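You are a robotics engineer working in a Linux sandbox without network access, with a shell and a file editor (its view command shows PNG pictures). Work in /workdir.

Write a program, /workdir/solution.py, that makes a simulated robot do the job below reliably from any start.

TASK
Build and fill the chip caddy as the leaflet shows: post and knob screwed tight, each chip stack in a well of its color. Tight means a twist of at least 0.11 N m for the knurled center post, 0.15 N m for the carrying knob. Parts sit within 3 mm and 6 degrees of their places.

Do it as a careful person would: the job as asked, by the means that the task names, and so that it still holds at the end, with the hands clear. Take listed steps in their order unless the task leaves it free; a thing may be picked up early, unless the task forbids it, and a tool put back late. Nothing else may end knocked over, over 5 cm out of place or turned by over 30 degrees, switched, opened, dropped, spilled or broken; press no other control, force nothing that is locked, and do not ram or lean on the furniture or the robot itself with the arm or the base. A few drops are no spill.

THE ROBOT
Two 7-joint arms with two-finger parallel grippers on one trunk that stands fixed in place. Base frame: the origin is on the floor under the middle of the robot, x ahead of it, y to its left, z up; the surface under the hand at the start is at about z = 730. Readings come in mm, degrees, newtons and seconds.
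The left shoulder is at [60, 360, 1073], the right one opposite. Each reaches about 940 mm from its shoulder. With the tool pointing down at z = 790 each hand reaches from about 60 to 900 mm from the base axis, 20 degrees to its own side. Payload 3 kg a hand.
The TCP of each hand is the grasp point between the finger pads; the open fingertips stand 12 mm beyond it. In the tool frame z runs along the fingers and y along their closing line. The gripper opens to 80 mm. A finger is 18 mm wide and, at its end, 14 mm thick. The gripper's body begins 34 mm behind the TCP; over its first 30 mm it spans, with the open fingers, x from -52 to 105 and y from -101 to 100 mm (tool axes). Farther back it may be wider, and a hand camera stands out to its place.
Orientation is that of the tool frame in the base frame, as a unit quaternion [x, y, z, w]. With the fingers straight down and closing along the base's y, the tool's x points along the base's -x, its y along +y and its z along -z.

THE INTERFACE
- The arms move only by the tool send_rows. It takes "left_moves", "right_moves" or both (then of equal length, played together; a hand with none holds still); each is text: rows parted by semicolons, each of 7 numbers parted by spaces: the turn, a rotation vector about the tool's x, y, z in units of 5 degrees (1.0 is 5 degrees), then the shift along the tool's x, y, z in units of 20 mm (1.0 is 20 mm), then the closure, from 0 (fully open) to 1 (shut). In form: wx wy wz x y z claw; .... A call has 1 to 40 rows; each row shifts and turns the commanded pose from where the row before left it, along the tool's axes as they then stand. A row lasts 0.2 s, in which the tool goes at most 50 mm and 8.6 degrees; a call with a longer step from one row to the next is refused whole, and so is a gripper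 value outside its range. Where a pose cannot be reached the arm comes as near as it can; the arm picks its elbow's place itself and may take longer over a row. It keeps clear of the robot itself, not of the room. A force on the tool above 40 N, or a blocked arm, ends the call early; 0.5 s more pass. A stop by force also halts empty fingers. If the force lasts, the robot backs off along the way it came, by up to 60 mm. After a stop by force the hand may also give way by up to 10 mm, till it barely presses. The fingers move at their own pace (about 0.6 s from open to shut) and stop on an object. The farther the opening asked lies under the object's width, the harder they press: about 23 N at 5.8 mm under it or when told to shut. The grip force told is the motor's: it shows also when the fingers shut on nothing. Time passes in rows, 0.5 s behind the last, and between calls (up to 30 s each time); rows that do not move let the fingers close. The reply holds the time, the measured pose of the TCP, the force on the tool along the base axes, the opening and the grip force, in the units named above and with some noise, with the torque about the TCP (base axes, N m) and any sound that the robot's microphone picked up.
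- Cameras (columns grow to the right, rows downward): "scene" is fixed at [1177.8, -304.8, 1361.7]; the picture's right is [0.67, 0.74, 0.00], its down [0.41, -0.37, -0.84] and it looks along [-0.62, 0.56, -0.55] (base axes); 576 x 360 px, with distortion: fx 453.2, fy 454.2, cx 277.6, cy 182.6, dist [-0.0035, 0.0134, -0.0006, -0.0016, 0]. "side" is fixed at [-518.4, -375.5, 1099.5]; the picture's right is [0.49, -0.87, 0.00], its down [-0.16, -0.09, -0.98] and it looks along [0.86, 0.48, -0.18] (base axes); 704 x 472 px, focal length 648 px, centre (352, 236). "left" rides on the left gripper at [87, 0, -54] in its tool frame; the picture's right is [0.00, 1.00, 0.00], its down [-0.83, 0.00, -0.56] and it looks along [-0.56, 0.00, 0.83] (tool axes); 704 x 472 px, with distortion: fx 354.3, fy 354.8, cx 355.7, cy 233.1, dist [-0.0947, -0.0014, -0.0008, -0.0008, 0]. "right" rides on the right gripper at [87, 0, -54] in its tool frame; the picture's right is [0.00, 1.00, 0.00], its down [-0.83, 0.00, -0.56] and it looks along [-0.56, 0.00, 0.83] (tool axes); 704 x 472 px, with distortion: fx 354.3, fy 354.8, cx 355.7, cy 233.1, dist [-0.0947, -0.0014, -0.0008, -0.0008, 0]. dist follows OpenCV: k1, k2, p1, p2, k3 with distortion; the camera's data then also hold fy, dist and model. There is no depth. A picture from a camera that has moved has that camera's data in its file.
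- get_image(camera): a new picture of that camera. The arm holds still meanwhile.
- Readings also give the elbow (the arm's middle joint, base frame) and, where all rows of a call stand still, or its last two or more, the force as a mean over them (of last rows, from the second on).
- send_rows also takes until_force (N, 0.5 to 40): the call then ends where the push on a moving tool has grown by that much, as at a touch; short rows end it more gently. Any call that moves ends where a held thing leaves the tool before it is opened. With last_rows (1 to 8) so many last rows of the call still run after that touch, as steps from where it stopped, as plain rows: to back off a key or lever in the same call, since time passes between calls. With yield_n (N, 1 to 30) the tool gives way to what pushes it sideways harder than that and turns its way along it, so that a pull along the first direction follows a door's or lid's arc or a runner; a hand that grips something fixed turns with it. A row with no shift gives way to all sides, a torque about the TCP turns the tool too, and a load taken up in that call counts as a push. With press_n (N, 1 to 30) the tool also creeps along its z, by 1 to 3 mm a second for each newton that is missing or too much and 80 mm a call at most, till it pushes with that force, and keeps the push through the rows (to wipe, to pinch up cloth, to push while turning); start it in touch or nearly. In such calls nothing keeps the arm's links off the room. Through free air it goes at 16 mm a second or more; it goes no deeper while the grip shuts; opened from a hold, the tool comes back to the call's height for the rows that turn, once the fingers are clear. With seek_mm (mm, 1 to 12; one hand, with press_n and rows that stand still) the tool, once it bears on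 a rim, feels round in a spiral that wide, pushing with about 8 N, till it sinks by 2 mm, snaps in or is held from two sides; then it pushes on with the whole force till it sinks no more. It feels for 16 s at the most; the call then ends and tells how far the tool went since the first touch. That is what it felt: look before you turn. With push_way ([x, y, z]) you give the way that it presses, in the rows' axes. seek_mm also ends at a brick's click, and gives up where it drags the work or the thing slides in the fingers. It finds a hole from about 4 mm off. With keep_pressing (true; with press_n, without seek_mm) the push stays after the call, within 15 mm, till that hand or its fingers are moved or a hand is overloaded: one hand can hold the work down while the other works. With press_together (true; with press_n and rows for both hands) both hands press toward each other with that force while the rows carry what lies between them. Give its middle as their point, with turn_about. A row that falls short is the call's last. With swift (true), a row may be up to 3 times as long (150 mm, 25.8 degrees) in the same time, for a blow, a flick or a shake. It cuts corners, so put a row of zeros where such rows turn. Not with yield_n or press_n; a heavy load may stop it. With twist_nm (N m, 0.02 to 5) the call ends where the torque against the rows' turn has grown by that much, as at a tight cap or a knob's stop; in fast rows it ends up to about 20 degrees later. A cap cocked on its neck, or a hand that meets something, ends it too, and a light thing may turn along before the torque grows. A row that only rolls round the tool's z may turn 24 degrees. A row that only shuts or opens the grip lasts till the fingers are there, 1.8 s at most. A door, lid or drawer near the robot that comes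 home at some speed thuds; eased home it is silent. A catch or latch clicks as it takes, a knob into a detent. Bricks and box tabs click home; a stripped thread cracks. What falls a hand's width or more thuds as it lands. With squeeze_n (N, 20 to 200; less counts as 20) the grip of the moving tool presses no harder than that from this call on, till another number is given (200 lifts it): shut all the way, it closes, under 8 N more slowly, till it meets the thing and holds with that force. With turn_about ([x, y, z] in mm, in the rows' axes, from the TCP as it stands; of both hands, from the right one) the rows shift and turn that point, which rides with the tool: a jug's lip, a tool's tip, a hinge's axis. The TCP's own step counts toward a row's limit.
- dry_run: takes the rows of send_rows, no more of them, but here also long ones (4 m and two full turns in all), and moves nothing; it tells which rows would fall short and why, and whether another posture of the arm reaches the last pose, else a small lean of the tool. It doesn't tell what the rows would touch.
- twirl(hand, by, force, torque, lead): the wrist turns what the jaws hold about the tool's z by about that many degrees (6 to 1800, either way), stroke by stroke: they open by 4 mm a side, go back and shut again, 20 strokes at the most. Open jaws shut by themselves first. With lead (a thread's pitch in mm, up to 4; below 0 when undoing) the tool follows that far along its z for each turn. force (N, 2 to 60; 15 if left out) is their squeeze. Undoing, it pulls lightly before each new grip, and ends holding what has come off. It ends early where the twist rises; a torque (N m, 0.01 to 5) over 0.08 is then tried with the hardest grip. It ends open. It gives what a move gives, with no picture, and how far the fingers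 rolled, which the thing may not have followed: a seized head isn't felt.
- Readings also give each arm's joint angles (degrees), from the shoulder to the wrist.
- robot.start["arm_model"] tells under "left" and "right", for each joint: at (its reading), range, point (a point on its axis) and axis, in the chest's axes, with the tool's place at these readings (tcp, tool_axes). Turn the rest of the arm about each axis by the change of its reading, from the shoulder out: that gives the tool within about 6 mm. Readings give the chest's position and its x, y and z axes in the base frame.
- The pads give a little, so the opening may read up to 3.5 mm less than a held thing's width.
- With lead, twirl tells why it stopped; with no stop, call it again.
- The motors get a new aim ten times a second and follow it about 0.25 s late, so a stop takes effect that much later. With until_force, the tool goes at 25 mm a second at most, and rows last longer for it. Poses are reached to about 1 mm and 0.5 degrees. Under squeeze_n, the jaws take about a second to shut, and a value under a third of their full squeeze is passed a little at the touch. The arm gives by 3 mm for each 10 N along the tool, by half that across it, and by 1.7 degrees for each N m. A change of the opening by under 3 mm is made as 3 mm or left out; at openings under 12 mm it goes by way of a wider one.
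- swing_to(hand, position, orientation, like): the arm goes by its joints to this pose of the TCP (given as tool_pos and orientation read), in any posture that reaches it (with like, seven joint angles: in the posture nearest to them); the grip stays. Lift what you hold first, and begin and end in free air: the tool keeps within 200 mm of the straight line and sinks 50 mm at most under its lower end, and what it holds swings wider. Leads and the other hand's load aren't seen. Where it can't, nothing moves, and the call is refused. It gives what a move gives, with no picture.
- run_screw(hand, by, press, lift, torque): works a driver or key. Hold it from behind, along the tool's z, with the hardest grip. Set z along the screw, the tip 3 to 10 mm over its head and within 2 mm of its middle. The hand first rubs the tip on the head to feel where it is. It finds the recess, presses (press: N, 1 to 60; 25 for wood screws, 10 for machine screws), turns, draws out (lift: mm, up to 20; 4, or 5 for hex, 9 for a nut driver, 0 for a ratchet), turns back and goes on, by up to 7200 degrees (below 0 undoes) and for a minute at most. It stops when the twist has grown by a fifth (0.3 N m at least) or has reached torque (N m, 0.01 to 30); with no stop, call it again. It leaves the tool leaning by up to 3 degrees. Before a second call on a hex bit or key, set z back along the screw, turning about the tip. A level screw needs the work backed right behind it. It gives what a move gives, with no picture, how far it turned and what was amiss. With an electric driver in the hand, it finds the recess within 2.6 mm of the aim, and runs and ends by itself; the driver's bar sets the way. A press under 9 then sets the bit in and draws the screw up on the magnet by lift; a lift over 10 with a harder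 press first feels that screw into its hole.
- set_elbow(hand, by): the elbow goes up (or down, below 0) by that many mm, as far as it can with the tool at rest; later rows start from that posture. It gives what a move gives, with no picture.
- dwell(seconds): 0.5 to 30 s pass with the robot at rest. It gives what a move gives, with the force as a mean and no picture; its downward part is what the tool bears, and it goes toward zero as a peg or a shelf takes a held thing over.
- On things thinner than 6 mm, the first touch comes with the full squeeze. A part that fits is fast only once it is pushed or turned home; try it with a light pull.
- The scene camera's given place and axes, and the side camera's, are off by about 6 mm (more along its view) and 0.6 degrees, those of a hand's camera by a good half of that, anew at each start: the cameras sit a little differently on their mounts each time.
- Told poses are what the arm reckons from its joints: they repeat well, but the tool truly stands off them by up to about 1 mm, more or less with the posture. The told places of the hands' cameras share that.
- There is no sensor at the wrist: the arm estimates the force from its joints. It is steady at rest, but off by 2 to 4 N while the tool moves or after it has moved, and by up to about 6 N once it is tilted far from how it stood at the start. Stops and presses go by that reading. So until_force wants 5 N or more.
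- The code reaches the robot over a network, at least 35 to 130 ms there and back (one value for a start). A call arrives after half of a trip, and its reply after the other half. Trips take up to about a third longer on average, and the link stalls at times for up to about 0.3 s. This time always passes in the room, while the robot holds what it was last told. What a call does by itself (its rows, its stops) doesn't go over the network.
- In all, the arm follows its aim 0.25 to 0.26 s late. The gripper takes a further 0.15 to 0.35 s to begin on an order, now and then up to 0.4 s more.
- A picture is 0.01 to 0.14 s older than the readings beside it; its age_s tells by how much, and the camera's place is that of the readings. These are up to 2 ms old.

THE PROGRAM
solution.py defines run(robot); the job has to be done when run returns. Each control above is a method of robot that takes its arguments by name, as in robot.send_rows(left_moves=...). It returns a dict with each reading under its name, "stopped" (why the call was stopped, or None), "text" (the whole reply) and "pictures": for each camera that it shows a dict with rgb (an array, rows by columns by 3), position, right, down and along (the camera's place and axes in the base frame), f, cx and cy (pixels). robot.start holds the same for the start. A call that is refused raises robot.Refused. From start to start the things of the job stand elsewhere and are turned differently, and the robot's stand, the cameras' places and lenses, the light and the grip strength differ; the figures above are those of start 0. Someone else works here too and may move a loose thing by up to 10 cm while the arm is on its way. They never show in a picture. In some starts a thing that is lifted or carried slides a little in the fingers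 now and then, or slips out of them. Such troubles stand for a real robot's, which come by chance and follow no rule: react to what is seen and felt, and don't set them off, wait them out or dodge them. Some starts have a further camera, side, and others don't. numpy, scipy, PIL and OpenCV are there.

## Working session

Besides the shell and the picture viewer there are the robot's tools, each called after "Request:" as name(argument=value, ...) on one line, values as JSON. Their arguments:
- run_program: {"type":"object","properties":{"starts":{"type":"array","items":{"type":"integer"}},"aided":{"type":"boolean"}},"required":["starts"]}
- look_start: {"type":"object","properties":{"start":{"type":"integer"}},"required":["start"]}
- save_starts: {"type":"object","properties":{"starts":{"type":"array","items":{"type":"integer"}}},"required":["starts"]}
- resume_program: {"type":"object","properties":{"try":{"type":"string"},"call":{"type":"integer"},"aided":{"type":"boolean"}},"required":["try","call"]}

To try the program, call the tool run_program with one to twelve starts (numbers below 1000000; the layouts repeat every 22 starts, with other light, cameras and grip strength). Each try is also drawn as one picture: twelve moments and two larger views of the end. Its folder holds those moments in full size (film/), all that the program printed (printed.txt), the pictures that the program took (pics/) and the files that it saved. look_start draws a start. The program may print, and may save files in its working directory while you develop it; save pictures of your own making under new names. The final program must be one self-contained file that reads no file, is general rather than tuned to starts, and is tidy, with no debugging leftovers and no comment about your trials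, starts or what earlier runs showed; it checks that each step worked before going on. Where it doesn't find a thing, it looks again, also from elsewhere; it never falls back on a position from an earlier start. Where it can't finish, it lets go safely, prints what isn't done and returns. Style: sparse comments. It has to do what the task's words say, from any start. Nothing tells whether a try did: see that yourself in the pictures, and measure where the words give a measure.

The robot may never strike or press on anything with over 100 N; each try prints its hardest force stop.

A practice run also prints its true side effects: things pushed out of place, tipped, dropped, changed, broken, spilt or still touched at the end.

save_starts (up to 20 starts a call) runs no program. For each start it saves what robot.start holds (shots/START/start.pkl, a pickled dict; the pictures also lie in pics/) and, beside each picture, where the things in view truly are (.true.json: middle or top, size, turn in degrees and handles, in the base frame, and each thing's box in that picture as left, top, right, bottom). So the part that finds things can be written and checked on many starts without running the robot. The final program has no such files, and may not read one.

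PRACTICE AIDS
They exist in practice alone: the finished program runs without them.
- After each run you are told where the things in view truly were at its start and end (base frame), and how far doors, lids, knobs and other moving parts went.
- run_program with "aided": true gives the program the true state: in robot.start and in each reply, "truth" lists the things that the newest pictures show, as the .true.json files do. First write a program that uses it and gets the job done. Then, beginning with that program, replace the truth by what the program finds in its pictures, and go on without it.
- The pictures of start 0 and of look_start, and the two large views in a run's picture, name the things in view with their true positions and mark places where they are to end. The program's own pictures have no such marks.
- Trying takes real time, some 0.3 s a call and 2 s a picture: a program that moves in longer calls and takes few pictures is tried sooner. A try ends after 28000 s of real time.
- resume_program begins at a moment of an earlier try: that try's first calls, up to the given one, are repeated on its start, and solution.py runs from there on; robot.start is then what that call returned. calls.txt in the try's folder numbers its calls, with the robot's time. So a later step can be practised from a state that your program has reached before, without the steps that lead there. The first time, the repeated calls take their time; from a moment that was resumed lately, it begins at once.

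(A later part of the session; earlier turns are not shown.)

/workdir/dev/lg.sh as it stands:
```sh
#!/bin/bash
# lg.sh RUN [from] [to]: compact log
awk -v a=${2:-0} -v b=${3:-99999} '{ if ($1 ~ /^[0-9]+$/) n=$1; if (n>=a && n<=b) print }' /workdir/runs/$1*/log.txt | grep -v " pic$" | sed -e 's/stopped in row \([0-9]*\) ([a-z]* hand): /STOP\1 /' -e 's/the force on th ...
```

```bash
cd /workdir && W=190 dev/lg.sh 042_start82 50 140 | cut -c1-200
```

```text
 seated post False q0.11 col0.08 c=[587.4 305. 804.2] tilt4.9 moved=[-0.1 0.1 10.5] 4.9deg err=
SURVEY 50 missing [] seated 1
CHECKPOINT 50 clock 175
TAKE post [628.4 60. 741.9] tilt90 left cost13.7 lean115 h12 tilts 25/25 -> spot [416. 24. 742.]
 51 r swing n0 t93 p=[ 380.2 -450.7 1099.5] e=[ -40 -223 1352] q=[-43 -44 23 151 17 72 -32] F=[0.2, 0.0, 0.5] w=79.9/0.0 (22s)
 52 l swing n0 t97 p=[629.5 36. 854.6] e=[ 318 251 1241] q=[ 16 46 24 86 -38 74 -34] F=[-0.5, -0.1, 1.5] w=79.9/0.1 (4s)
 53 l n2 t98 p=[629.2 36. 815.6] e=[ 327 246 1223] q=[ 17 49 23 86 -40 70 -32] F=[0.2, -1.3, 2.6] w=79.9/0.0 (1s)
 there post True q0.72 col0.83 c=[628.2 58.9 743.7] tilt87.1 moved=[-0.2 -1.1 1.7] 2.9deg err=
 55 l n1 t99 p=[628.8 35.3 815.8] F=[0.6, -0.3, 1.5] w=33.7/0.1 (1s)
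 56 l n20 U t104 p=[629.1 34.3 746.1] F=[0.1, -0.5, 1.0] w=33.7/0.0 (4s)
 57 l n1 t105 p=[629.1 34.2 745.7] F=[-0.8, 0.6, 1.7] w=23.1/23.1 (2s)
 58 l n4 t106 p=[629. 35.2 780.3] e=[ 333 231 1197] q=[ 20 54 20 82 -41 71 -31] F=[-1.0, -0.6, -0.2] w=23.1/23.2 (4s)
 load post True q0.72 col0.95 c=[628.3 59.9 776.3] tilt87.0 moved=[ 0.1 -0. -2. ] 0.2deg err=
 60 l n6 t108 p=[628.9 35.2 854.6] e=[ 319 243 1234] q=[ 18 47 24 83 -40 77 -33] F=[-2.4, -0.8, -0.6] w=23.1/22.4 (4s)
 61 l swing n0 t111 p=[440.2 24.3 855.5] e=[ 208 227 1332] q=[ 46 23 -9 120 21 60 23] F=[-0.3, -1.4, -0.6] w=23.1/23.3 (5s)
 62 l n7 t113 p=[439.7 23.4 768.8] e=[ 242 197 1290] q=[ 44 34 -6 118 24 51 19] F=[-1.1, 0.0, 1.1] w=23.1/23.4 (5s)
 load post True q0.88 col0.92 c=[414.2 23.5 763.2] tilt89.7 moved=[-0.3 0.2 -0.4] 0.4deg err=
 64 l n1 t114 p=[441.6 23.7 770.5] F=[-1.7, 0.5, -0.1] w=23.1/23.7 (2s)
 65 l n21 U t118 p=[442. 24.5 745.7] F=[1.1, -0.1, 0.2] w=23.1/22.7 STOP19 touch (7s)
 touch -1.3
 66 l n1 t119 p=[441.7 23.8 745.6] F=[1.0, -1.4, 0.8] w=29.1/0.0 (2s)
 67 l n5 t121 p=[441.6 24.5 814.9] e=[ 225 216 1315] q=[ 44 28 -7 120 22 55 21] F=[-1.1, -0.4, 0.2] w=29.1/0.1 (1s)
 68 l n1 t122 p=[441.7 24.4 815.1] F=[-1.1, -0.6, 0.0] w=79.9/0.0 (1s)
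 there post True q0.80 col0.91 c=[416. 22.9 742. ] tilt90.0 moved=[-0.6 -1.1 1.4] 0.3deg err=
CHECKPOINT 69 clock 269
TAKE post [416. 22.9 742. ] tilt90 left cost5.8 lean-52 h58 tilts 38/52 -> seat [587.5 304.9 793.8]
 70 l n2 t127 p=[441.7 24.3 855.8] e=[ 209 231 1333] q=[ 44 23 -7 120 20 59 23] F=[-1.2, -0.1, 1.3] w=79.9/0.2 (4s)
 71 l swing n0 t131 p=[389.9 23. 855.2] e=[ 189 294 1366] q=[ 4 14 44 145 -98 36 -45] F=[1.1, -1.0, 1.0] w=79.9/0.1 (3s)
 72 l n2 t132 p=[390.5 22.2 816.8] e=[ 229 286 1342] q=[ 6 22 42 143 -106 41 -39] F=[0.6, -0.5, 1.2] w=79.9/0.1 (1s)
 there post True q0.82 col0.95 c=[415.4 22.8 742. ] tilt90.0 moved=[-0.6 -0.1 0. ] 0.2deg err=
 74 l n1 t133 p=[389.8 22.6 816.8] F=[0.7, 0.3, 2.1] w=17.2/0.0 (1s)
 75 l n20 U t138 p=[390.8 22.8 746. ] F=[0.2, 1.1, 2.4] w=17.2/0.1 (3s)
 76 l n1 t139 p=[390.7 22.9 746. ] F=[1.0, 0.8, 1.1] w=7.6/23.4 (2s)
 77 l n4 t140 p=[389.9 22.7 780.6] e=[ 259 277 1318] q=[ 9 29 39 141 -112 44 -35] F=[1.2, -0.3, -1.6] w=7.6/22.9 (2s)
 load post True q0.91 col0.92 c=[414.6 22.4 775.2] tilt89.5 moved=[-0. -0.2 -1.3] 0.4deg err=
TROUBLE there is no clear way for the left hand [('advance', 1919), ('put', 1824), ('travel', 1578)]
 79 l n10 t145 p=[391.1 23.4 910.3] e=[ 121 299 1388] q=[ 4 1 44 148 -83 28 -57] F=[1.0, -0.1, 0.0] w=7.6/22.9 (6s)
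 80 l swing n0 t147 p=[597.7 98.2 961.5] e=[ 244 360 1343] q=[ -20 23 49 114 -22 52 -129] F=[-0.2, -0.3, -1.8] w=7.6/22.8 (4s)
 80 l swing n0 t147 p=[597.7 98.2 961.5] e=[ 244 360 1343] q=[ -20 23 49 114 -22 52 -129] F=[-0.2, -0.3, -1.8] w=7.6/22.8 swing_to was refused: it found no way there; nothing moved (2s)
 80 l swing n0 t147 p=[597.7 98.2 961.5] e=[ 244 360 1343] q=[ -20 23 49 114 -22 52 -129] F=[-0.2, -0.3, -1.8] w=7.6/22.8 swing_to was refused: it found no way there; nothing moved (1s)
 81 l n8 t150 p=[ 596. 97.4 1059.7] e=[ 202 350 1367] q=[ -24 14 53 108 -13 63 -135] F=[-1.3, -1.1, -0.1] w=7.6/23.0 (3s)
 82 l swing n0 t151 p=[ 634.4 176.4 1000.1] e=[ 222 359 1357] q=[ -18 17 38 112 -12 56 -137] F=[0.2, -0.5, 1.1] w=7.6/23.1 (1s)
 82 l swing n0 t151 p=[ 634.4 176.4 1000.1] e=[ 222 359 1357] q=[ -18 17 38 112 -12 56 -137] F=[0.2, -0.5, 1.1] w=7.6/23.1 swing_to was refused: it found no way there; nothing moved (0s)
 83 l n5 t152 p=[ 634. 176.7 1060.1] e=[ 201 353 1368] q=[ -19 12 39 107 -9 63 -140] F=[-0.5, -2.0, 0.1] w=7.6/22.9 (2s)
 84 l swing n0 t154 p=[631.9 118.2 999.2] e=[ 233 334 1349] q=[ -6 19 31 107 -12 57 -137] F=[-0.9, -1.5, -0.8] w=7.6/23.1 (2s)
 84 l swing n0 t154 p=[631.9 118.2 999.2] e=[ 233 334 1349] q=[ -6 19 31 107 -12 57 -137] F=[-0.9, -1.5, -0.8] w=7.6/23.1 swing_to was refused: it found no way there; nothing moved (1s)
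 85 l n40 U t162 p=[631.5 117.7 803.4] F=[-0.4, -0.3, -0.7] w=7.6/23.2 (9s)
 86 l n20 U t164 p=[631.6 118.3 790.5] F=[-0.4, -0.6, -0.3] w=7.6/23.2 STOP4 touch (3s)
 87 l n18 U t165 p=[632.2 118.4 789.4] F=[-0.3, -1.1, 0.6] w=7.6/22.5 STOP2 touch (2s)
 88 l n18 U t166 p=[631.9 118.3 788.9] F=[0.2, 0.6, 0.1] w=7.6/23.3 STOP2 touch (2s)
 89 l n1 t167 p=[632. 118.2 789.2] F=[1.1, 0.1, 0.9] w=13.4/0.0 (2s)
 90 l n6 t169 p=[631. 117.9 879.1] e=[ 282 334 1311] q=[ -3 30 28 111 -20 44 -132] F=[0.7, 0.1, 1.1] w=13.4/0.2 (1s)
 91 l n1 t170 p=[631.2 117.8 878.9] F=[-0.9, -1.6, 1.2] w=79.7/0.0 (1s)
CHECKPOINT 91 clock 336
TAKE post [648.2 122.2 769.5] tilt51 left cost4.8 lean-45 h58 tilts 6/45 -> seat [587.5 304.9 793.8]
 92 l swing n0 t171 p=[631.9 118.6 861. ] e=[ 277 314 1313] q=[ 6 29 18 115 -22 34 -128] F=[0.5, -1.6, 2.4] w=79.7/0.0 (1s)
 there post True q0.42 col0.86 c=[644.7 121.1 767.2] tilt44.0 moved=[-3.5 -1.1 -2.3] 7.7deg err=
CHECKPOINT 93 clock 340
TAKE post [644.7 121.1 767.2] tilt44 left cost4.8 lean-45 h58 tilts 1/45 -> seat [587.5 304.9 793.8]
 94 l swing n0 t173 p=[631.2 119.2 860.4] e=[ 285 316 1305] q=[ 4 31 20 111 -14 42 -139] F=[-0.2, -1.6, 0.7] w=79.7/0.0 (1s)
 there post False q0.41 col0.85 c=[644.7 121.1 767.2] tilt44.0 moved=[0. 0. 0.] 0.0deg err=
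 96 l swing n0 t174 p=[645.1 121.4 892.4] e=[ 267 294 1317] q=[ 14 27 8 109 -5 44 -124] F=[1.0, -0.5, 0.5] w=79.7/0.2 (1s)
 98 l swing n0 t178 p=[645.2 121.1 892.6] e=[ 253 258 1316] q=[ 32 28 -10 109 7 45 -12] F=[-0.1, -0.7, 1.2] w=79.7/0.1 (3s)
 100 l swing n0 t181 p=[644.6 121.3 892.7] e=[ 227 196 1301] q=[ 57 33 -38 108 27 48 95] F=[0.4, -1.4, 0.8] w=79.7/0.1 (3s)
 there post True q0.50 col0.87 c=[641.6 119.5 765.8] tilt61.9 moved=[-3.1 -1.5 -1.3] 17.8deg err=
CHECKPOINT 101 clock 354
TAKE post [641.6 119.5 765.8] tilt62 left cost8.6 lean45 h18 tilts 17/45 -> seat [587.5 304.9 793.8]
 102 l n3 t190 p=[644.7 120.9 950. ] e=[ 211 214 1323] q=[ 59 28 -41 107 22 54 98] F=[-0.9, -0.6, -0.3] w=79.7/0.1 (5s)
 103 l swing n0 t191 p=[ 595.1 13.2 1091.1] e=[ 183 251 1355] q=[ 53 16 -22 96 6 70 55] F=[-1.1, -0.9, 0.9] w=79.7/0.0 (1s)
 104 l swing n0 t194 p=[656.1 122.2 910.2] e=[ 283 380 1310] q=[-20 32 45 114 -53 38 68] F=[-0.5, -1.3, 2.3] w=79.7/0.0 (3s)
 105 l n4 t195 p=[655.8 121.1 833.5] e=[ 317 372 1274] q=[-14 40 37 112 -62 33 74] F=[-0.5, -0.9, 0.7] w=79.7/0.1 (1s)
 there post True q0.66 col0.80 c=[641.8 119.6 766.2] tilt61.0 moved=[0.2 0. 0.4] 0.9deg err=
 107 l n1 t197 p=[656.2 122.2 833. ] F=[0.2, -0.5, 1.8] w=33.5/0.1 (2s)
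 108 l n20 U t202 p=[655.9 122.5 763.1] F=[0.7, -1.4, 0.8] w=33.5/0.2 (3s)
 109 l n1 t203 p=[655.7 122.4 762.1] F=[-0.6, -1.6, 1.1] w=23.0/23.1 (3s)
 110 l n4 t204 p=[655.7 122.8 797.9] e=[ 333 371 1252] q=[-12 44 35 110 -65 33 77] F=[0.0, -1.4, -0.6] w=23.0/23.2 (3s)
 load post True q0.90 col0.94 c=[639.6 120.1 793.5] tilt76.3 moved=[-2.2 0.1 -8.5] 15.2deg err=
 112 l n5 t206 p=[655.4 122. 854.9] e=[ 308 375 1285] q=[-16 38 40 112 -58 36 72] F=[0.8, -0.9, -1.0] w=23.0/23.1 (3s)
 113 l swing n0 t211 p=[584.2 307.3 855.3] e=[ 227 354 1354] q=[ -1 16 6 136 117 24 35] F=[0.4, -0.7, 0.4] w=23.0/22.9 (9s)
 114 l n3 t212 p=[584. 307.9 817.2] e=[ 255 351 1335] q=[ 2 22 3 134 123 27 28] F=[1.0, 0.2, 1.8] w=23.0/22.7 (2s)
 load post True q0.79 col0.95 c=[592.4 301.2 828.2] tilt14.9 moved=[-1. 0.2 -0.8] 0.6deg err=
 caddy base True q0.79 col0.46 c=[586.5 304.9 755.3] tilt0.0 moved=[-1. -0. -0.4] 0.0deg err=
 116 l n3 t214 p=[583.4 307.8 854.7] e=[ 227 351 1354] q=[ 1 16 4 136 118 24 35] F=[1.0, -1.7, -0.1] w=23.0/23.1 (2s)
 117 l swing n0 t221 p=[462.1 22.7 855.4] e=[ 259 249 1307] q=[ 25 30 12 109 7 70 -145] F=[-2.1, 0.2, -0.8] w=23.0/22.3 (12s)
 118 l n6 t223 p=[462.3 23.1 774.2] e=[ 288 229 1267] q=[ 27 39 10 108 6 62 -146] F=[-0.5, -0.4, 0.6] w=23.0/23.2 (2s)
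 load post True q0.76 col0.94 c=[475.9 23.9 764.4] tilt91.4 moved=[-0.2 -0.6 -1.6] 1.4deg err=
 120 l n1 t224 p=[461. 21.9 775.1] F=[-0.9, -0.4, 0.5] w=23.0/22.7 (1s)
 121 l n1 t224 p=[462.2 22.2 776. ] F=[-0.1, 0.7, 0.0] w=23.0/23.5 (1s)
 122 l n22 U t229 p=[461.2 22.5 750.5] F=[0.4, 0.1, 2.4] w=23.0/22.8 STOP18 touch (4s)
 touch -1.1
 123 l n1 t230 p=[461.2 22.5 750.5] F=[1.0, -0.4, 1.9] w=29.0/0.3 (2s)
 124 l n5 t231 p=[461.7 22.6 819.9] e=[ 269 241 1294] q=[ 26 33 12 110 6 65 -145] F=[-1.1, -1.8, 0.1] w=29.0/0.1 (1s)
 125 l n1 t233 p=[461.8 22.6 820. ] F=[-1.1, -1.8, 0.3] w=79.7/0.1 (1s)
 there post False q0.18 col0.00 c=[475.4 24.1 740.8] tilt90.1 moved=[0. 0. 0.] 0.0deg err=
 127 l n2 t234 p=[461.6 22.4 855.7] e=[ 256 250 1310] q=[ 25 29 12 110 6 68 -144] F=[-0.3, 0.4, 2.0] w=79.7/0.0 (1s)
 128 l swing n0 t236 p=[475.4 24. 866.4] e=[ 236 310 1344] q=[ 0 21 38 130 -23 35 -125] F=[-0.1, -1.2, -0.3] w=79.7/0.2 (1s)
 130 l swing n0 t239 p=[475.4 23.4 866.1] e=[ 162 217 1348] q=[ 67 19 -27 130 15 34 -32] F=[-0.5, -0.1, 1.3] w=79.7/0.0 (2s)
 132 l swing n0 t242 p=[474.9 24. 865.4] e=[ 147 199 1344] q=[ 78 21 -38 130 23 35 84] F=[1.3, -1.1, 1.7] w=79.7/0.1 (2s)
 there post False q0.13 col0.03 c=[475.4 24.1 740.8] tilt90.1 moved=[0. 0. 0.] 0.0deg err=
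TROUBLE the post did not stay where it was put [('advance', 1919), ('put', 1839), ('confirm', 1874)]
 134 l n5 t244 p=[475.3 24.6 930.2] e=[ 134 243 1369] q=[ 82 12 -43 130 12 42 90] F=[0.8, -0.9, 0.9] w=79.7/0.1 (1s)
 135 l swing n0 t247 p=[ 395.9 306.8 1034. ] e=[ 34 394 1397] q=[ 24 -21 -14 143 -5 79 14] F=[-0.1, -0.8, 0.7] w=79.7/0.0 (2s)
 137 l swing n0 t248 p=[ 395.6 176.6 1033.6] e=[ 74 368 1399] q=[ 37 -13 -10 136 4 78 27] F=[-1.3, -0.7, 0.7] w=79.7/0.1 (1s)
 139 l swing n0 t250 p=[ 396.1 46.8 1033.9] e=[ 116 309 1391] q=[ 3 -2 36 123 11 78 36] F=[-1.0, -0.6, 1.3] w=79.7/0.0 (1s)
```

```bash
cd /workdir && cat src/30_linkage.py src/40_arm.py src/60_plan.py src/62_route.py
```

```text
# ---------------------------------------------------------------- arm kinematics

def two_turns(first, second, start, end):
    """Both pairs of turns about two crossed axes that bring start to end."""
    a, b = end @ first, start @ second
    rest = np.sum(start * start, -1) - a * a - b * b
    height = np.sqrt(np.where(rest > 0, rest, np.nan))
    middle = np.outer(a, first) + np.outer(b, second)
    for sign in (1, -1):
        via = middle + sign * np.outer(height, unit(np.cross(first, second)))
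        yield angle_about(first, via, end), angle_about(second, start, via)


class Linkage:
    """Forward and inverse kinematics of one arm."""

    def __init__(self, model, chest):
        self.rest = np.array(model["at"])
        self.low, self.high = np.array(model["range"]).T
        self.point = carry(chest, np.array(model["point"]))
        self.axis = unit(np.array(model["axis"]) @ chest[:3, :3].T)
        self.home = chest @ pose(np.array(model["tool_axes"]).T, model["tcp"])
        self.shoulder = self.point[0]

    def joint(self, k, change):
        cross = np.cross(np.eye(3), self.axis[k])
        rate = pose(cross, -cross @ self.point[k]) - pose(np.zeros((3, 3)))
        change = np.radians(np.nan_to_num(change))[:, None, None]
        return np.eye(4) + np.sin(change) * rate + (1 - np.cos(change)) * (rate @ rate)

    def forward(self, joints):
        """Tool poses, and points along the forearm and the wrist, from the elbow on."""
        T, places = np.eye(4), []
        for k in range(7):
            T = T @ self.joint(k, joints[:, k] - self.rest[k])
            if k in (3, 5):
                places.append(carry(T, self.point[k:k + 1])[:, 0])
        tool = T @ self.home
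        elbow, wrist = places
        forearm = [elbow + share * (wrist - elbow) for share in (0, 0.4, 0.7, 0.85, 1)]
        return tool, np.stack(forearm + [tool[:, :3, 3] - back * tool[:, :3, 2] for back in (150, 210, 250)], 1)

    def postures(self, tools, step=6.0):
        """Joint angles in range that reach the tool poses, over steps of the last joint, and the pose of each."""
        turns = np.arange(self.low[6], self.high[6], step) - self.rest[6]
        M = (tools @ inverse(self.home))[:, None] @ self.joint(6, -turns)
        shoulder, elbow, wrist = self.point[[0, 3, 5]]
        upper, fore = shoulder - elbow, wrist - elbow
        reach = np.linalg.norm(carry(M, wrist[None])[..., 0, :] - shoulder, axis=-1)
        cosine = (upper @ upper + fore @ fore - reach ** 2) / (2 * np.linalg.norm(upper) * np.linalg.norm(fore))
        which, column = np.nonzero(np.abs(cosine) < 1)
        last, M = turns[column], M[which, column]
        bend = angle_about(self.axis[3], fore, upper) - np.degrees(np.arccos(cosine[which, column]))
        start = carry(inverse(M), shoulder[None])[:, 0] - wrist
        end = carry(self.joint(3, -bend), shoulder[None])[:, 0] - wrist
        found = []
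        for twist, nod in two_turns(self.axis[4], self.axis[5], start, end):
            R = (M @ self.joint(5, -nod) @ self.joint(4, -twist) @ self.joint(3, -bend))[:, :3, :3]
            spine = np.tile(self.axis[2], (len(R), 1))
            for pan, lift in two_turns(self.axis[0], self.axis[1], spine, R @ self.axis[2]):
                left = (self.joint(1, -lift) @ self.joint(0, -pan))[:, :3, :3] @ R
                roll = angle_about(self.axis[2], self.axis[3], left @ self.axis[3])
                found.append(np.stack([pan, lift, roll, bend, twist, nod, last], 1))
        joints = self.low + (np.concatenate(found) + self.rest - self.low) % 360
        good = (joints <= self.high).all(1)
        return joints[good], np.tile(which, 4)[good]
# ---------------------------------------------------------------- arm control

# The joints are kept between these angles: the elbow stays bent and the wrist does not flip over.
EASY_JOINTS = np.array([[-140, -180, -140, 20, -140, -8, -360], [140, 180, 140, 168, 140, 180, 360]])


class Arm:
    """One arm with its gripper and camera; the readings are shared by both arms."""

    def __init__(self, robot, side, readings):
        self.robot, self.side, self.readings = robot, side, readings
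        chest = pose(np.array(readings["chest axes"]).T, readings["chest position"])
        self.linkage = Linkage(readings["arm_model"][side], chest)
        self.camera = inverse(self.pose) @ camera_pose(readings["pictures"][side])
        self.mount, self.white = np.eye(4), None
        self.claw, self.load, self.grasp, self.origin = 0.0, None, None, None

    def reading(self, name):
        return self.readings[f"{self.side}_{name}"]

    @property
    def pose(self):
        return pose(Rotation.from_quat(self.reading("orientation")).as_matrix(), self.reading("tool_pos"))

    @property
    def joints(self):
        return np.array(self.reading("joint angles"))

    @property
    def opening(self):
        return self.reading("grip_width")

    def postures(self, tools, room=None, near=None, step=4.0):
        """For each tool pose the best joint angles, or those that the arm drifts to from near ones, and their cost."""
        linkage = self.linkage
        joints, which = linkage.postures(tools, step)
        spare = np.minimum(joints - linkage.low, linkage.high - joints)
        margin = 7 if near is None else 2
        usable = ((spare > margin) & (joints > EASY_JOINTS[0] + margin) & (joints < EASY_JOINTS[1] - margin)).all(1)
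        joints, which, spare = joints[usable], which[usable], spare[usable]
        links = linkage.forward(joints)[1]
        elbow = (links[:, 0] - linkage.shoulder) * (1, np.sign(linkage.shoulder[1]), 1)
        change = np.abs(joints - np.broadcast_to(self.joints if near is None else near, (len(tools), 7))[which]).max(1)
        cost = (np.sum(ramp(spare, 35, 7) ** 2, 1) * 1.5 + ramp(joints[:, 3], 68, 27) ** 3 * 6
                + ramp(joints[:, 5], 25, 0) + ramp(joints[:, 3], 148, 162) * 2 + ramp(elbow[:, 2], 260, -60) * 2
                + ramp(elbow[:, 1], 40, 200) * 2 + ramp(elbow[:, 1], -160, -300) * 2
                + change / (300 if near is None else 12))
        blocked = np.where(room.admits(links, 62 if near is None else 52), 0, np.inf) if room else 0
        order = np.lexsort((cost + blocked if near is None else cost, which))
        reached, first = np.unique(which[order], return_index=True)
        best, costs = np.zeros((len(tools), 7)), np.full(len(tools), np.inf)
        best[reached], costs[reached] = joints[order[first]], (cost + blocked)[order[first]]
        return best, costs

    def call(self, control, **arguments):
        try:
            reply = getattr(self.robot, control)(**arguments)
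        except self.robot.Refused as reason:
            raise Refusal(f"{control} was refused: {reason}")
        self.readings.update(reply)
        if self.load:
            self.load.place = self.pose @ inverse(self.grasp)
            if self.opening < 3 or self.reading("grip_force") < 3:
                lost, self.load = self.load, None
                lost.dropped = True
                raise Trouble(f"the {lost.name} slipped out of the hand")
        return reply.get("stopped")

    def send(self, rows, **options):
        """Plays the rows; tells why they were stopped, if they were."""
        for first in range(0, len(rows), 40):
            text = ";".join(" ".join(f"{v:.5f}" for v in (*row, self.claw)) for row in rows[first:first + 40])
            stopped = self.call("send_rows", **{f"{self.side}_moves": text}, **options)
            if stopped:
                return stopped
        return None

    def move(self, goal, step=30.0, gently=0.0, **options):
        """Goes straight to the goal, over the last so many mm in short rows."""
        start = self.pose
        distance, swing = apart(start, goal)
        slow = min(gently / max(distance, 1e-6), 1)
        shares = np.unique(np.r_[span(0, 1 - slow, 1 / max(distance / step, swing / 6, 1)),
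                                 span(1 - slow, 1, 1 / max(distance / 1.6, swing / 6, 1))])
        path = between(start, goal, shares)
        steps = inverse(path[:-1]) @ path[1:]
        return self.send(np.c_[rotation_vector(steps[:, :3, :3]) / 5, steps[:, :3, 3] / 20], **options)

    def go(self, goal, within=4.0, step=30.0):
        """Goes through free air to the goal, and makes up for what the joints lag behind."""
        for _ in range(2):
            stopped = self.move(goal, step)
            if stopped or apart(self.pose, goal)[0] < within:
                break
        if stopped or np.any(apart(self.pose, goal) > (4, 3)):
            raise Trouble(f"the {self.side} hand did not get where it was sent")

    def feel(self, goal, enough, gently=12.0, short=np.inf):
        """Goes toward the goal till it is near enough, or stops no nearer than before; tells how far short it is."""
        for _ in range(5):
            self.move(goal, 5, gently, until_force=6)
            before, short = short, apart(self.pose, goal)[0]
            if short < enough or before - short < 0.55:
                break
        return short

    def rise(self, by, step=12.0):
        self.go(moved(self.pose, by * UP), step=step)

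    def touch_down(self, tool, start, enough, last=np.inf):
        """Comes down on a pose from so high above it till something bears; tells how high above it that is."""
        climb = tool[2, 3] + start - self.pose[2, 3]
        if climb > 2.5:
            self.rise(climb)
        self.go(moved(tool, start * UP), within=0.9)
        return self.feel(moved(tool, -10 * UP), enough + 10, np.inf, last + 10) - 10

    def hold(self, rows=1, **options):
        return self.send(np.zeros((rows, 6)), **options)

    def open_to(self, width, **options):
        self.claw, self.load = float(np.clip(1 - width / 80, 0, 1)), None
        if abs(self.opening - width) > 1:
            self.hold(**options)

    def roll(self, by, step, spare=35, **options):
        """Turns about the tool's axis, as far as that keeps the wrist so many degrees from its end."""
        linkage = self.linkage
        end = linkage.high if by * linkage.axis[6] @ linkage.home[:3, 2] > 0 else linkage.low
        size = np.clip(abs(end[6] - self.joints[6]) - spare, 0, abs(by))
        count = int(size / step) + 1
        return self.send(np.tile((0, 0, np.sign(by) * size / count / 5, 0, 0, 0), (count, 1)), **options)

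    def screw(self, tool, floor, least, press):
        """Turns what stands between the fingers, following it down to a height, till it bears a twist; tells that."""
        width, firm = self.opening, 0
        for _ in range(26):
            self.go(tool, within=1)
            self.roll(-250, 23)
            # A light grip slips before the thread comes to harm; the push keeps the base from turning along.
            self.open_to(0, squeeze_n=int(np.clip(19 + 3 * firm, 22, 34)))
            start = self.pose
            seated = self.roll(240, 15.1, press_n=8, twist_nm=0.15)
            if seated:
                self.roll(20, 2.1, 12, press_n=press)
            height = max(tool[2, 3] + self.pose[2, 3] - start[2, 3] + 0.25, floor)
            tool, twist = moved(self.pose, (height - self.pose[2, 3]) * UP), self.reading("torque")[2]
            self.open_to(width, squeeze_n=200)
            twist -= self.reading("torque")[2]
            self.send(np.array([(0, 0, 0, 0, 0, -3.2 / 20)]))
            firm += bool(seated) and twist > 0.1
            if seated and twist > least + 0.05 * (firm < 2):
                return twist
        return 0.0

    def swing(self, goal, joints):
        """Goes by the joints; tells whether the robot found a way."""
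        try:
            stopped = self.call("swing_to", hand=self.side, position=goal[:3, 3].tolist(), like=joints.tolist(),
                                orientation=Rotation.from_matrix(goal[:3, :3]).as_quat().tolist())
        except Refusal:
            return False
        if stopped:
            raise Trouble(f"the {self.side} arm was stopped on its way")
        return True

    def picture(self):
        self.call("get_image", camera=self.side)
        return View(self.readings["pictures"][self.side], self)

    def aimed(self, eye, target, heading):
        """The tool pose that puts the camera at the eye, with the fingers toward the heading."""
        R = along(np.subtract(target, eye), np.cross(heading, np.subtract(target, eye)))
        return pose(R, eye) @ inverse(self.camera)
# ---------------------------------------------------------------- room for the hand

def shell(low, high, step):
    """Points on the faces of a box."""
    points = grid(*[span(a, b, step) for a, b in zip(low, high)])
    return points[((points == low) | (points == high)).any(1)]


# The gripper's body, the box on its back, the camera's bracket and the camera, in the tool frame.
HAND = np.concatenate([shell((-32, -101, -100), (32, 101, -34), 10), shell((-52, -18, -78), (-32, 18, -40), 9),
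                       shell((32, -16, -78), (84, 16, -56), 9),
                       carry(pose(turn(Y, -34), (86, 0, -60)), shell((-13, -17, -13), (13, 17, 13), 8))])
HAND = np.concatenate([HAND[(HAND[:, 2] > -80) | (np.abs(HAND[:, 0]) == 32)], grid(span(-32, 32, 4), [0], [-34])])


@lru_cache
def finger_points(opening):
    sections = np.array(FINGER[::-1], float)
    points = []
    for z in span(*sections[[0, -1], 0], 4):
        half, inner, outer = (np.interp(z, sections[:, 0], column) for column in sections.T[1:])
        ring = grid(span(-half, half, 4.5), span(inner, outer, 4.7) + opening / 2, [z])
        points.append(ring[(np.abs(ring[:, 0]) == half) | np.isin(ring[:, 1], ring[[0, -1], 1]) | (z == FINGER[0][0])])
    return np.concatenate([np.concatenate(points) * (1, side, 1) for side in (1, -1)])


class Room:
    """The terrain with parts on it. Hands and parts come and go straight up and down."""

    def __init__(self, terrain, parts):
        self.terrain = terrain
        heights = terrain.fixed.copy()
        for part in parts:
            terrain.stamp(heights, part.body)
        self.widened = {margin: cv2.dilate(heights, disc(margin / terrain.CELL)) for margin in (2, 6, 10, 16)}
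        self.widened[44] = cv2.dilate(heights, np.ones((45, 45)))

    def gap(self, points, margin):
        """How far the lowest of each set of points is above what lies within the margin of them."""
        return np.min(points[..., 2] - self.widened[margin][self.terrain.cells(points)], -1)

    def admits(self, links, spare=62):
        """Whether the points along each forearm stay clear of the wall, and so far above all else."""
        return (self.gap(links, 44) > spare) & (links[..., 1].max(-1) < self.terrain.wall - 28)

    def crowding(self, tools, opening, own):
        """The cost of how little room the hand has at each pose, beside a part of the given heights."""
        terrain, fingers = self.terrain, finger_points(opening)
        points = carry(tools.astype(np.float32), np.concatenate([fingers, HAND]).astype(np.float32))
        cells, z = np.ravel_multi_index(terrain.cells(points), terrain.SIZE), points[..., 2]
        finger, hand = ({margin: np.min(z[:, which] - self.widened[margin].take(cells[:, which]), 1) for margin in margins}
                        for which, margins in ((np.s_[:len(fingers)], (2, 6, 10)), (np.s_[len(fingers):], (6, 10, 16))))
        cost = (2 * (finger[6] < 0) + 0.6 * (finger[10] < 0) + 1.5 * (hand[10] < 8) + 0.4 * (hand[16] < 14)
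                + np.max(terrain.litter.take(cells) * (z < terrain.level.take(cells) + 11), 1))
        return np.where((finger[2] < 0) | (hand[6] < 4) | (np.min(z - own.take(cells), 1) < 1.5), np.inf, cost)
# ---------------------------------------------------------------- ways through the air

Stop = namedtuple("Stop", "tool joints")


class Router:
    """Finds stops between which the arm's joints can go straight; each attempt tries other ones."""

    def __init__(self, arm, room, ground, attempt):
        self.arm, self.room, self.ground, self.attempt = arm, room, ground, attempt
        self.points = np.concatenate([HAND[::2], finger_points(round(arm.opening))[::3]])
        if arm.load:
            self.points = np.concatenate([self.points, carry(inverse(arm.grasp), arm.load.shape.edges[::3, :3])])

    def is_clear(self, start, end):
        count = int(np.abs(end.joints - start.joints).max() / 1.5) + 2
        tools, links = self.arm.linkage.forward(np.linspace(start.joints, end.joints, count))
        path = tools[:, :3, 3]
        stray = np.linalg.norm(np.cross(path - path[0], unit(path[-1] - path[0] + 0.01)), axis=1).max()
        return (stray < 160 and path[:, 2].min() > min(path[[0, -1], 2]) - 35 and self.room.admits(links).all()
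                and self.room.gap(carry(tools, self.points), (16, 16, 10, 6)[self.attempt]).min() > 22 - 4 * self.attempt)

    def above(self, tool, joints):
        """Stops at and straight above a pose that keep near this posture, the lowest first."""
        stops = []
        for z in np.unique(np.maximum(self.ground + np.array([0, 125, 150, 180, 220, 270, 330]), tool[2, 3])):
            raised = moved(tool, (z - tool[2, 3]) * UP)
            (found,), (cost,) = self.arm.postures(raised[None], self.room, joints, 2)
            if not np.isfinite(cost) or np.abs(found - joints).max() > 60:
                break
            joints = found
            stops.append(Stop(raised, joints))
        high = [stop for stop in stops if stop.tool[2, 3] > self.ground + 124 + 50 * self.attempt]
        return high or stops[-1:] or [Stop(tool, joints)]

    def waypoints(self, stop):
        """A few stops in open air that have a clear way to this one, the nearest first."""
        random = np.random.default_rng(self.attempt)
        places = random.uniform((330, 0, self.ground + 200), (640, 1.1, self.ground + 420), (120, 3))
        tools = pose(turn(UP, random.uniform(0, 360, 120)) @ DOWN, places * (1, self.arm.linkage.shoulder[1], 1))
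        joints, cost = self.arm.postures(tools, self.room, stop.joints, 8)
        stops = (Stop(tools[k], joints[k]) for k in np.argsort(cost) if np.isfinite(cost[k]))
        return list(itertools.islice((other for other in stops if self.is_clear(stop, other)), 8))

    def detours(self, start, end):
        """Routes by way of one or two stops in open air, the shortest first."""
        firsts, lasts = self.waypoints(start), self.waypoints(end)
        routes = ([[start, stop, end] for stop in firsts + lasts]
                  + [[start, first, last, end] for first in firsts for last in lasts])
        yield from sorted(routes, key=lambda stops: sum(np.abs(a.joints - b.joints).max() + 20
                                                        for a, b in zip(stops, stops[1:])))

    def route(self, goal, joints):
        starts, ends = self.above(self.arm.pose, self.arm.joints), self.above(goal, joints)
        pairs = [[starts[min(k, len(starts) - 1)], ends[min(k, len(ends) - 1)]] for k in range(max(len(starts), len(ends)))]
        routes = itertools.chain(pairs if self.attempt < 2 else (), self.detours(*pairs[:3][-1]), self.detours(*pairs[-1]))
        return next((route for route in routes if all(map(self.is_clear, route, route[1:]))), None)
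```

```bash
cd /workdir && grep -c "swing_to was refused" runs/0[34]*/log.txt | grep -v ":0"; W=190 dev/lg.sh 042_start114 50 125 | cut -c1-200 | grep -B12 -A14 TROUBLE; sed -n 78,86p runs/042_start82/calls.txt | cut -c1-300
```

```text
runs/032_start58/log.txt:8
runs/032_start59/log.txt:2
runs/034_start65/log.txt:2
runs/034_start81/log.txt:3
runs/035_start50/log.txt:3
runs/035_start60/log.txt:4
runs/035_start69/log.txt:2
runs/035_start84/log.txt:4
runs/036_start53/log.txt:2
runs/036_start56/log.txt:2
runs/036_start64/log.txt:2
runs/042_start114/log.txt:9
runs/042_start54/log.txt:2
runs/042_start82/log.txt:7
 there knob True q0.76 col0.75 c=[831.3 -61.8 751.7] tilt70.0 moved=[ 0.1 -0.3 -0.2] 0.4deg err=
 54 r n1 t103 p=[834.8 -47.7 831.4] F=[0.1, -0.4, -0.8] w=47.0/0.0 (1s)
 55 r n20 U t108 p=[836.3 -48.4 761.3] F=[-0.4, -0.3, -0.2] w=47.0/0.0 (3s)
 56 r n1 t110 p=[836.3 -48.4 761.2] F=[0.1, 0.0, -0.1] w=37.1/29.0 (3s)
 57 r n4 t111 p=[836.2 -48.1 796.4] e=[ 381 -301 1060] q=[ 4 79 27 43 24 51 96] F=[0.1, 0.1, -1.4] w=37.1/29.1 (2s)
 load knob True q0.87 col0.70 c=[832.7 -61.4 786.9] tilt69.9 moved=[ 1.5 0. -0. ] 0.4deg err=
 59 r n9 t114 p=[835.3 -47.4 911.1] e=[ 376 -317 1143] q=[ 1 64 27 55 25 53 100] F=[-0.2, -1.4, -1.2] w=37.1/29.2 (4s)
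 59 r swing n0 t114 p=[835.3 -47.4 911.1] e=[ 376 -317 1143] q=[ 1 64 27 55 25 53 100] F=[-0.2, -1.4, -1.2] w=37.1/29.2 swing_to was refused: it found no way there; nothing moved (1s)
 59 r swing n0 t114 p=[835.3 -47.4 911.1] e=[ 376 -317 1143] q=[ 1 64 27 55 25 53 100] F=[-0.2, -1.4, -1.2] w=37.1/29.2 swing_to was refused: it found no way there; nothing moved (1s)
 60 r n11 t117 p=[ 834.9 -47. 1060.2] e=[ 362 -313 1189] q=[ 2 56 26 48 24 65 110] F=[0.6, -0.8, -1.2] w=37.1/28.6 (3s)
 60 r swing n0 t117 p=[ 834.9 -47. 1060.2] e=[ 362 -313 1189] q=[ 2 56 26 48 24 65 110] F=[0.6, -0.8, -1.2] w=37.1/28.6 swing_to was refused: it found no way there; nothing moved (1s)
 60 r swing n0 t117 p=[ 834.9 -47. 1060.2] e=[ 362 -313 1189] q=[ 2 56 26 48 24 65 110] F=[0.6, -0.8, -1.2] w=37.1/28.6 swing_to was refused: it found no way there; nothing moved (1s)
TROUBLE there is no clear way for the right hand [('advance', 1919), ('put', 1824), ('travel', 1578)]
 60 r swing n0 t117 p=[ 834.9 -47. 1060.2] e=[ 362 -313 1189] q=[ 2 56 26 48 24 65 110] F=[0.6, -0.8, -1.2] w=37.1/28.6 swing_to was refused: it found no way there; nothing moved (1s)
 60 r swing n0 t117 p=[ 834.9 -47. 1060.2] e=[ 362 -313 1189] q=[ 2 56 26 48 24 65 110] F=[0.6, -0.8, -1.2] w=37.1/28.6 swing_to was refused: it found no way there; nothing moved (1s)
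 60 r swing n0 t117 p=[ 834.9 -47. 1060.2] e=[ 362 -313 1189] q=[ 2 56 26 48 24 65 110] F=[0.6, -0.8, -1.2] w=37.1/28.6 swing_to was refused: it found no way there; nothing moved (1s)
 61 r swing n0 t121 p=[ 593.9 -66.7 1143. ] e=[ 217 -364 1359] q=[-31 20 69 96 -19 77 61] F=[-0.1, 1.0, -0.5] w=37.1/28.7 (5s)
 62 r swing n0 t124 p=[ 523.7 32.8 1060.6] e=[ 230 -213 1310] q=[ 34 29 19 80 -30 101 -35] F=[-1.0, 0.7, 0.2] w=37.1/29.0 (5s)
 63 r n20 t129 p=[525.2 32.9 788.3] e=[ 288 -176 1217] q=[ 35 50 15 87 -35 76 -24] F=[-1.1, -0.1, 0.3] w=37.1/29.1 (6s)
 load knob True q0.90 col0.79 c=[525.3 47.9 780.8] tilt80.1 moved=[ 0.3 -0.4 -0.6] 0.1deg err=
 65 r n1 t130 p=[525.5 32.1 786.7] F=[-0.8, -0.6, -0.3] w=37.1/28.6 (1s)
 66 r n1 t131 p=[524.3 32.5 786.1] F=[0.0, 0.6, -0.4] w=37.1/28.8 (1s)
 67 r n21 U t135 p=[524.1 32.9 761.8] F=[-0.2, 1.1, 0.8] w=37.1/29.0 STOP18 touch (6s)
 touch -0.9
 68 r n1 t136 p=[524.1 32.9 761.7] F=[-0.1, 1.0, 1.2] w=42.9/0.1 (2s)
 69 r n5 t138 p=[523.6 33.4 831.8] e=[ 277 -184 1242] q=[ 34 45 16 89 -34 79 -25] F=[-1.0, 0.3, 0.3] w=42.9/0.1 (2s)
 70 r n1 t139 p=[523.6 33.4 831.9] F=[-1.0, 0.5, 0.2] w=80.0/0.0 (1s)
78 140.3 s get_image
79 144.6 s send_rows
80 147.1 s swing_to
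81 149.5 s send_rows
82 150.7 s swing_to
83 152.4 s send_rows
84 153.5 s swing_to
85 162.1 s send_rows
86 163.6 s send_rows
```

```bash
cd /workdir && grep -h -B1 -A3 "swing_to was refused" runs/0[34]*/log.txt | grep -E "swing" | sed -e 's/e=\[[^]]*\] //' -e 's/F=\[[^]]*\] //' -e 's/swing_to was refused: it found no way there; nothing moved/REFUSED/' -e 's/  */ /g' | cut -c1-130 | uniq | head -90
```

```text
 405 l swing n0 t677 p=[843.1 -20.3 911. ] w=13.0/37.9 REFUSED (1s)
 407 l swing n0 t683 p=[ 629.8 16.6 1124.7] w=13.0/38.0 (3s)
 408 l swing n0 t689 p=[ 674.5 248.9 1060.6] w=13.0/38.1 (7s)
 438 l swing n0 t759 p=[ 329.4 360.4 1289.7] w=79.9/0.0 (3s)
 438 r swing n0 t759 p=[ 380. -450. 1100.] w=79.9/0.1 REFUSED (0s)
 439 r swing n0 t761 p=[ 522.5 -199.1 1137.1] w=79.9/0.1 (2s)
 439 r swing n0 t761 p=[ 522.5 -199.1 1137.1] w=79.9/0.1 REFUSED (0s)
 440 r swing n0 t763 p=[ 618.8 -81.6 1069.2] w=79.9/0.0 (2s)
 440 r swing n0 t763 p=[ 618.8 -81.6 1069.2] w=79.9/0.0 REFUSED (0s)
 441 r swing n0 t766 p=[ 380.1 -450.5 1099.3] w=79.9/0.0 (2s)
 442 l swing n0 t768 p=[ 358.3 317.5 1055.3] w=79.9/0.1 (2s)
 519 l swing n0 t901 p=[ 308.7 324.2 1062.1] w=58.0/37.5 REFUSED (1s)
 520 l swing n0 t904 p=[586.7 238. 950.5] w=58.0/37.7 (4s)
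 632 l swing n0 t1159 p=[ 369.4 23.5 1060.4] w=39.2/38.7 REFUSED (1s)
 633 l swing n0 t1163 p=[666.5 211.1 950.5] w=39.2/38.1 (4s)
 178 r swing n0 t316 p=[ 622.3 -50.1 1121. ] w=13.3/22.1 (4s)
 178 r swing n0 t316 p=[ 622.3 -50.1 1121. ] w=13.3/22.1 REFUSED (1s)
 179 r swing n0 t317 p=[ 632.2 -137.2 1079.1] w=13.3/22.4 (2s)
 180 r swing n0 t322 p=[ 677.7 232.3 1061.1] w=13.3/21.9 (6s)
 609 r swing n0 t1073 p=[855.2 -3.5 909.7] q=[ 14 60 14 65 -28 20 -162] w=36.9/35.8 REFUSED (1s)
 610 r swing n0 t1074 p=[854.6 -3.7 949.9] q=[ 13 56 16 66 -28 23 -162] w=36.9/35.7 REFUSED (1s)
 612 r swing n0 t1079 p=[628.4 -23.6 976.1] q=[ 53 27 -26 98 14 58 -121] w=36.9/35.5 (2s)
 613 r swing n0 t1084 p=[ 590. 207.8 1060.3] q=[ 12 38 47 87 -52 45 46] w=36.9/36.2 (7s)
 211 r swing n0 t352 p=[802.5 -2. 912.1] q=[25 51 -4 73 54 38 95] w=12.7/42.0 REFUSED (1s)
 213 r swing n0 t358 p=[ 520.4 -113. 1132. ] q=[ -6 -8 32 117 4 70 55] w=12.7/42.1 (3s)
 213 r swing n0 t358 p=[ 520.4 -113. 1132. ] q=[ -6 -8 32 117 4 70 55] w=12.7/42.1 REFUSED (1s)
 214 r swing n0 t361 p=[ 579.5 -60.5 1020. ] q=[-32 28 70 110 -30 63 -49] w=12.7/41.3 (4s)
 215 r swing n0 t364 p=[ 498.7 162. 1062. ] q=[ 10 16 42 115 -73 24 -101] w=12.7/42.1 (3s)
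 824 l swing n0 t1387 p=[827.6 27.6 855.8] q=[ 23 61 6 62 -47 42 -102] w=37.2/21.9 REFUSED (1s)
 825 l swing n0 t1388 p=[827. 27.5 910.9] q=[ 22 56 8 64 -45 45 -105] w=37.2/21.7 REFUSED (1s)
 826 l swing n0 t1391 p=[ 827.1 29.1 1060.4] q=[ 21 47 11 59 -40 58 -114] w=37.2/21.9 REFUSED (1s)
 827 l swing n0 t1393 p=[ 622.8 18.1 1136.8] q=[ 29 18 2 84 0 77 -73] w=37.2/22.4 (3s)
 828 l swing n0 t1398 p=[ 404. 4.8 1060.3] q=[ -3 -21 41 143 61 47 88] w=37.2/22.3 (7s)
 234 r swing n0 t403 p=[746. 29.9 881. ] q=[ 26 52 0 72 32 49 -84] w=12.7/36.0 REFUSED (1s)
 235 r swing n0 t404 p=[745.7 29.9 911. ] q=[ 26 49 -1 72 31 51 -82] w=12.7/36.6 REFUSED (1s)
 237 r swing n0 t409 p=[ 628.3 -5.8 1104.9] q=[ 45 22 -16 85 6 74 -25] w=12.7/36.2 (3s)
 237 r swing n0 t409 p=[ 628.3 -5.8 1104.9] q=[ 45 22 -16 85 6 74 -25] w=12.7/36.2 REFUSED (1s)
 238 r swing n0 t411 p=[628.4 -53.7 956.8] q=[ 59 28 -34 103 19 55 0] w=12.7/36.2 (2s)
 239 r swing n0 t414 p=[ 499.4 259.9 1061.2] q=[ 61 25 -9 99 100 29 68] w=12.7/35.8 (3s)
 284 l swing n0 t499 p=[461.7 231.9 957.9] q=[ 133 26 -113 148 33 48 53] w=57.7/36.5 (3s)
 284 l swing n0 t499 p=[461.7 231.9 957.9] q=[ 133 26 -113 148 33 48 53] w=57.7/36.5 REFUSED (1s)
 286 l swing n0 t503 p=[ 565.9 235.6 1133.5] q=[ 110 30 -109 116 29 76 69] w=57.7/35.8 (4s)
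 287 l swing n0 t506 p=[ 589. 335. 1001.1] q=[ 58 3 -55 127 3 51 91] w=57.7/35.9 (6s)
 718 r swing n0 t1314 p=[856.8 -28.7 910.6] q=[14 60 10 60 44 37 99] w=36.8/44.0 REFUSED (1s)
 719 r swing n0 t1316 p=[ 856.5 -28.4 1000.1] q=[ 14 53 8 60 42 43 105] w=36.8/43.6 REFUSED (1s)
 721 r swing n0 t1321 p=[ 520. -113.5 1130.7] q=[ -6 -8 32 117 5 69 55] w=36.8/44.1 (6s)
 722 r swing n0 t1323 p=[ 592.2 198.9 1060.7] q=[ 17 37 41 83 -45 52 50] w=36.8/44.6 (4s)
 233 r swing n0 t455 p=[846.9 -44.9 909.5] q=[ 1 61 33 63 -34 39 -177] w=13.4/25.8 REFUSED (1s)
 235 r swing n0 t460 p=[ 630.6 -17.6 1124.4] q=[ -1 24 40 84 -16 78 -153] w=13.4/26.4 (2s)
 235 r swing n0 t460 p=[ 630.6 -17.6 1124.4] q=[ -1 24 40 84 -16 78 -153] w=13.4/26.4 REFUSED (1s)
 236 r swing n0 t462 p=[619.1 -96.1 962.9] q=[ 8 20 19 110 -8 51 -113] w=13.4/25.7 (2s)
 236 r swing n0 t462 p=[619.1 -96.1 962.9] q=[ 8 20 19 110 -8 51 -113] w=13.4/25.7 REFUSED (1s)
 237 r swing n0 t464 p=[523.4 24.2 855.3] q=[ 25 30 21 113 -49 51 -55] w=13.4/25.7 (3s)
 286 l swing n0 t465 p=[371.7 125.8 911.9] q=[-74 32 104 154 -46 44 10] w=22.9/28.3 REFUSED (1s)
 287 l swing n0 t466 p=[371.6 126. 950.9] q=[-79 37 112 153 -45 52 9] w=22.9/27.5 REFUSED (1s)
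 288 l swing n0 t468 p=[ 593.2 254.5 1021.1] q=[-63 9 76 123 -11 55 -18] w=22.1/28.4 (4s)
 289 l swing n0 t470 p=[ 591. 250.7 1061.7] q=[-49 -1 60 120 1 60 -47] w=22.1/27.7 (3s)
 235 r swing n0 t423 p=[502.6 -68.9 854.2] q=[ 33 16 2 136 47 18 -89] w=12.5/40.0 REFUSED (1s)
 236 r swing n0 t424 p=[502.4 -69.3 910.5] q=[ 34 8 -1 138 37 24 -80] w=12.5/39.9 REFUSED (0s)
 238 r swing n0 t429 p=[ 461.3 -117.3 1073.2] q=[ 14 -14 16 133 5 60 -65] w=12.5/39.6 (2s)
 239 r swing n0 t434 p=[ 545.3 -19.9 1000.2] q=[ 6 8 20 133 108 47 39] w=12.5/40.1 (6s)
 463 l swing n0 t791 p=[745.9 35.1 910.2] q=[16 42 7 85 36 44 90] w=37.9/32.6 REFUSED (1s)
 465 l swing n0 t797 p=[521.3 62.8 986.8] q=[ -9 8 42 124 -7 50 47] w=37.9/33.4 (5s)
 466 l swing n0 t801 p=[ 510.4 299.7 1060.5] q=[ -16 -26 16 156 93 42 -116] w=37.9/32.7 (9s)
 59 r swing n0 t114 p=[835.3 -47.4 911.1] q=[ 1 64 27 55 25 53 100] w=37.1/29.2 REFUSED (1s)
 60 r swing n0 t117 p=[ 834.9 -47. 1060.2] q=[ 2 56 26 48 24 65 110] w=37.1/28.6 REFUSED (1s)
 61 r swing n0 t121 p=[ 593.9 -66.7 1143. ] q=[-31 20 69 96 -19 77 61] w=37.1/28.7 (5s)
 62 r swing n0 t124 p=[ 523.7 32.8 1060.6] q=[ 34 29 19 80 -30 101 -35] w=37.1/29.0 (5s)
 348 l swing n0 t628 p=[366.3 66.3 912. ] q=[-66 14 107 151 -24 36 -74] w=23.7/29.4 REFUSED (1s)
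 350 l swing n0 t631 p=[ 443.8 24.2 1071.1] q=[-82 11 125 126 -10 61 -56] w=23.7/28.5 (2s)
 350 l swing n0 t631 p=[ 443.8 24.2 1071.1] q=[-82 11 125 126 -10 61 -56] w=23.7/28.5 REFUSED (1s)
 351 l swing n0 t633 p=[441.6 35.5 964.3] q=[-53 -10 93 135 13 45 -32] w=23.7/29.1 (3s)
 352 l swing n0 t638 p=[ 583.5 195.2 1060.6] q=[ -7 1 24 119 0 60 63] w=23.7/29.3 (7s)
 59 r swing n0 t109 p=[816.6 -34.5 880.7] q=[22 55 -2 68 39 41 92] w=36.6/42.4 REFUSED (1s)
 60 r swing n0 t111 p=[817.1 -34.2 910.8] q=[22 53 -3 68 39 43 93] w=36.6/42.0 REFUSED (1s)
 62 r swing n0 t118 p=[ 522.4 -200. 1137.1] q=[ 31 -13 -11 122 -2 70 -49] w=36.6/42.4 (5s)
 63 r swing n0 t120 p=[ 550.2 45.9 1061.2] q=[ 37 16 9 100 -25 67 -79] w=36.6/41.8 (4s)
 80 l swing n0 t147 p=[597.7 98.2 961.5] q=[ -20 23 49 114 -22 52 -129] w=7.6/22.8 (4s)
 80 l swing n0 t147 p=[597.7 98.2 961.5] q=[ -20 23 49 114 -22 52 -129] w=7.6/22.8 REFUSED (2s)
 80 l swing n0 t147 p=[597.7 98.2 961.5] q=[ -20 23 49 114 -22 52 -129] w=7.6/22.8 REFUSED (1s)
 82 l swing n0 t151 p=[ 634.4 176.4 1000.1] q=[ -18 17 38 112 -12 56 -137] w=7.6/23.1 (1s)
 82 l swing n0 t151 p=[ 634.4 176.4 1000.1] q=[ -18 17 38 112 -12 56 -137] w=7.6/23.1 REFUSED (0s)
 84 l swing n0 t154 p=[631.9 118.2 999.2] q=[ -6 19 31 107 -12 57 -137] w=7.6/23.1 (2s)
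 84 l swing n0 t154 p=[631.9 118.2 999.2] q=[ -6 19 31 107 -12 57 -137] w=7.6/23.1 REFUSED (1s)
 362 r swing n0 t642 p=[746.8 27.9 880.4] q=[ 17 53 14 70 9 50 -71] w=12.9/22.1 REFUSED (1s)
 363 r swing n0 t643 p=[747.3 28. 910.1] q=[ 17 51 14 69 9 52 -70] w=12.9/22.5 REFUSED (1s)
 365 r swing n0 t647 p=[ 628.5 -6. 1104.2] q=[ 43 21 -14 85 5 74 -25] w=12.9/23.3 (3s)
 365 r swing n0 t647 p=[ 628.5 -6. 1104.2] q=[ 43 21 -14 85 5 74 -25] w=12.9/23.3 REFUSED (1s)
 366 r swing n0 t649 p=[628.5 -54.3 955.3] q=[ 59 28 -34 103 19 55 0] w=12.9/23.1 (3s)
 367 r swing n0 t653 p=[ 499.3 258.9 1060.3] q=[ 22 30 38 98 102 18 50] w=12.9/22.8 (6s)
```

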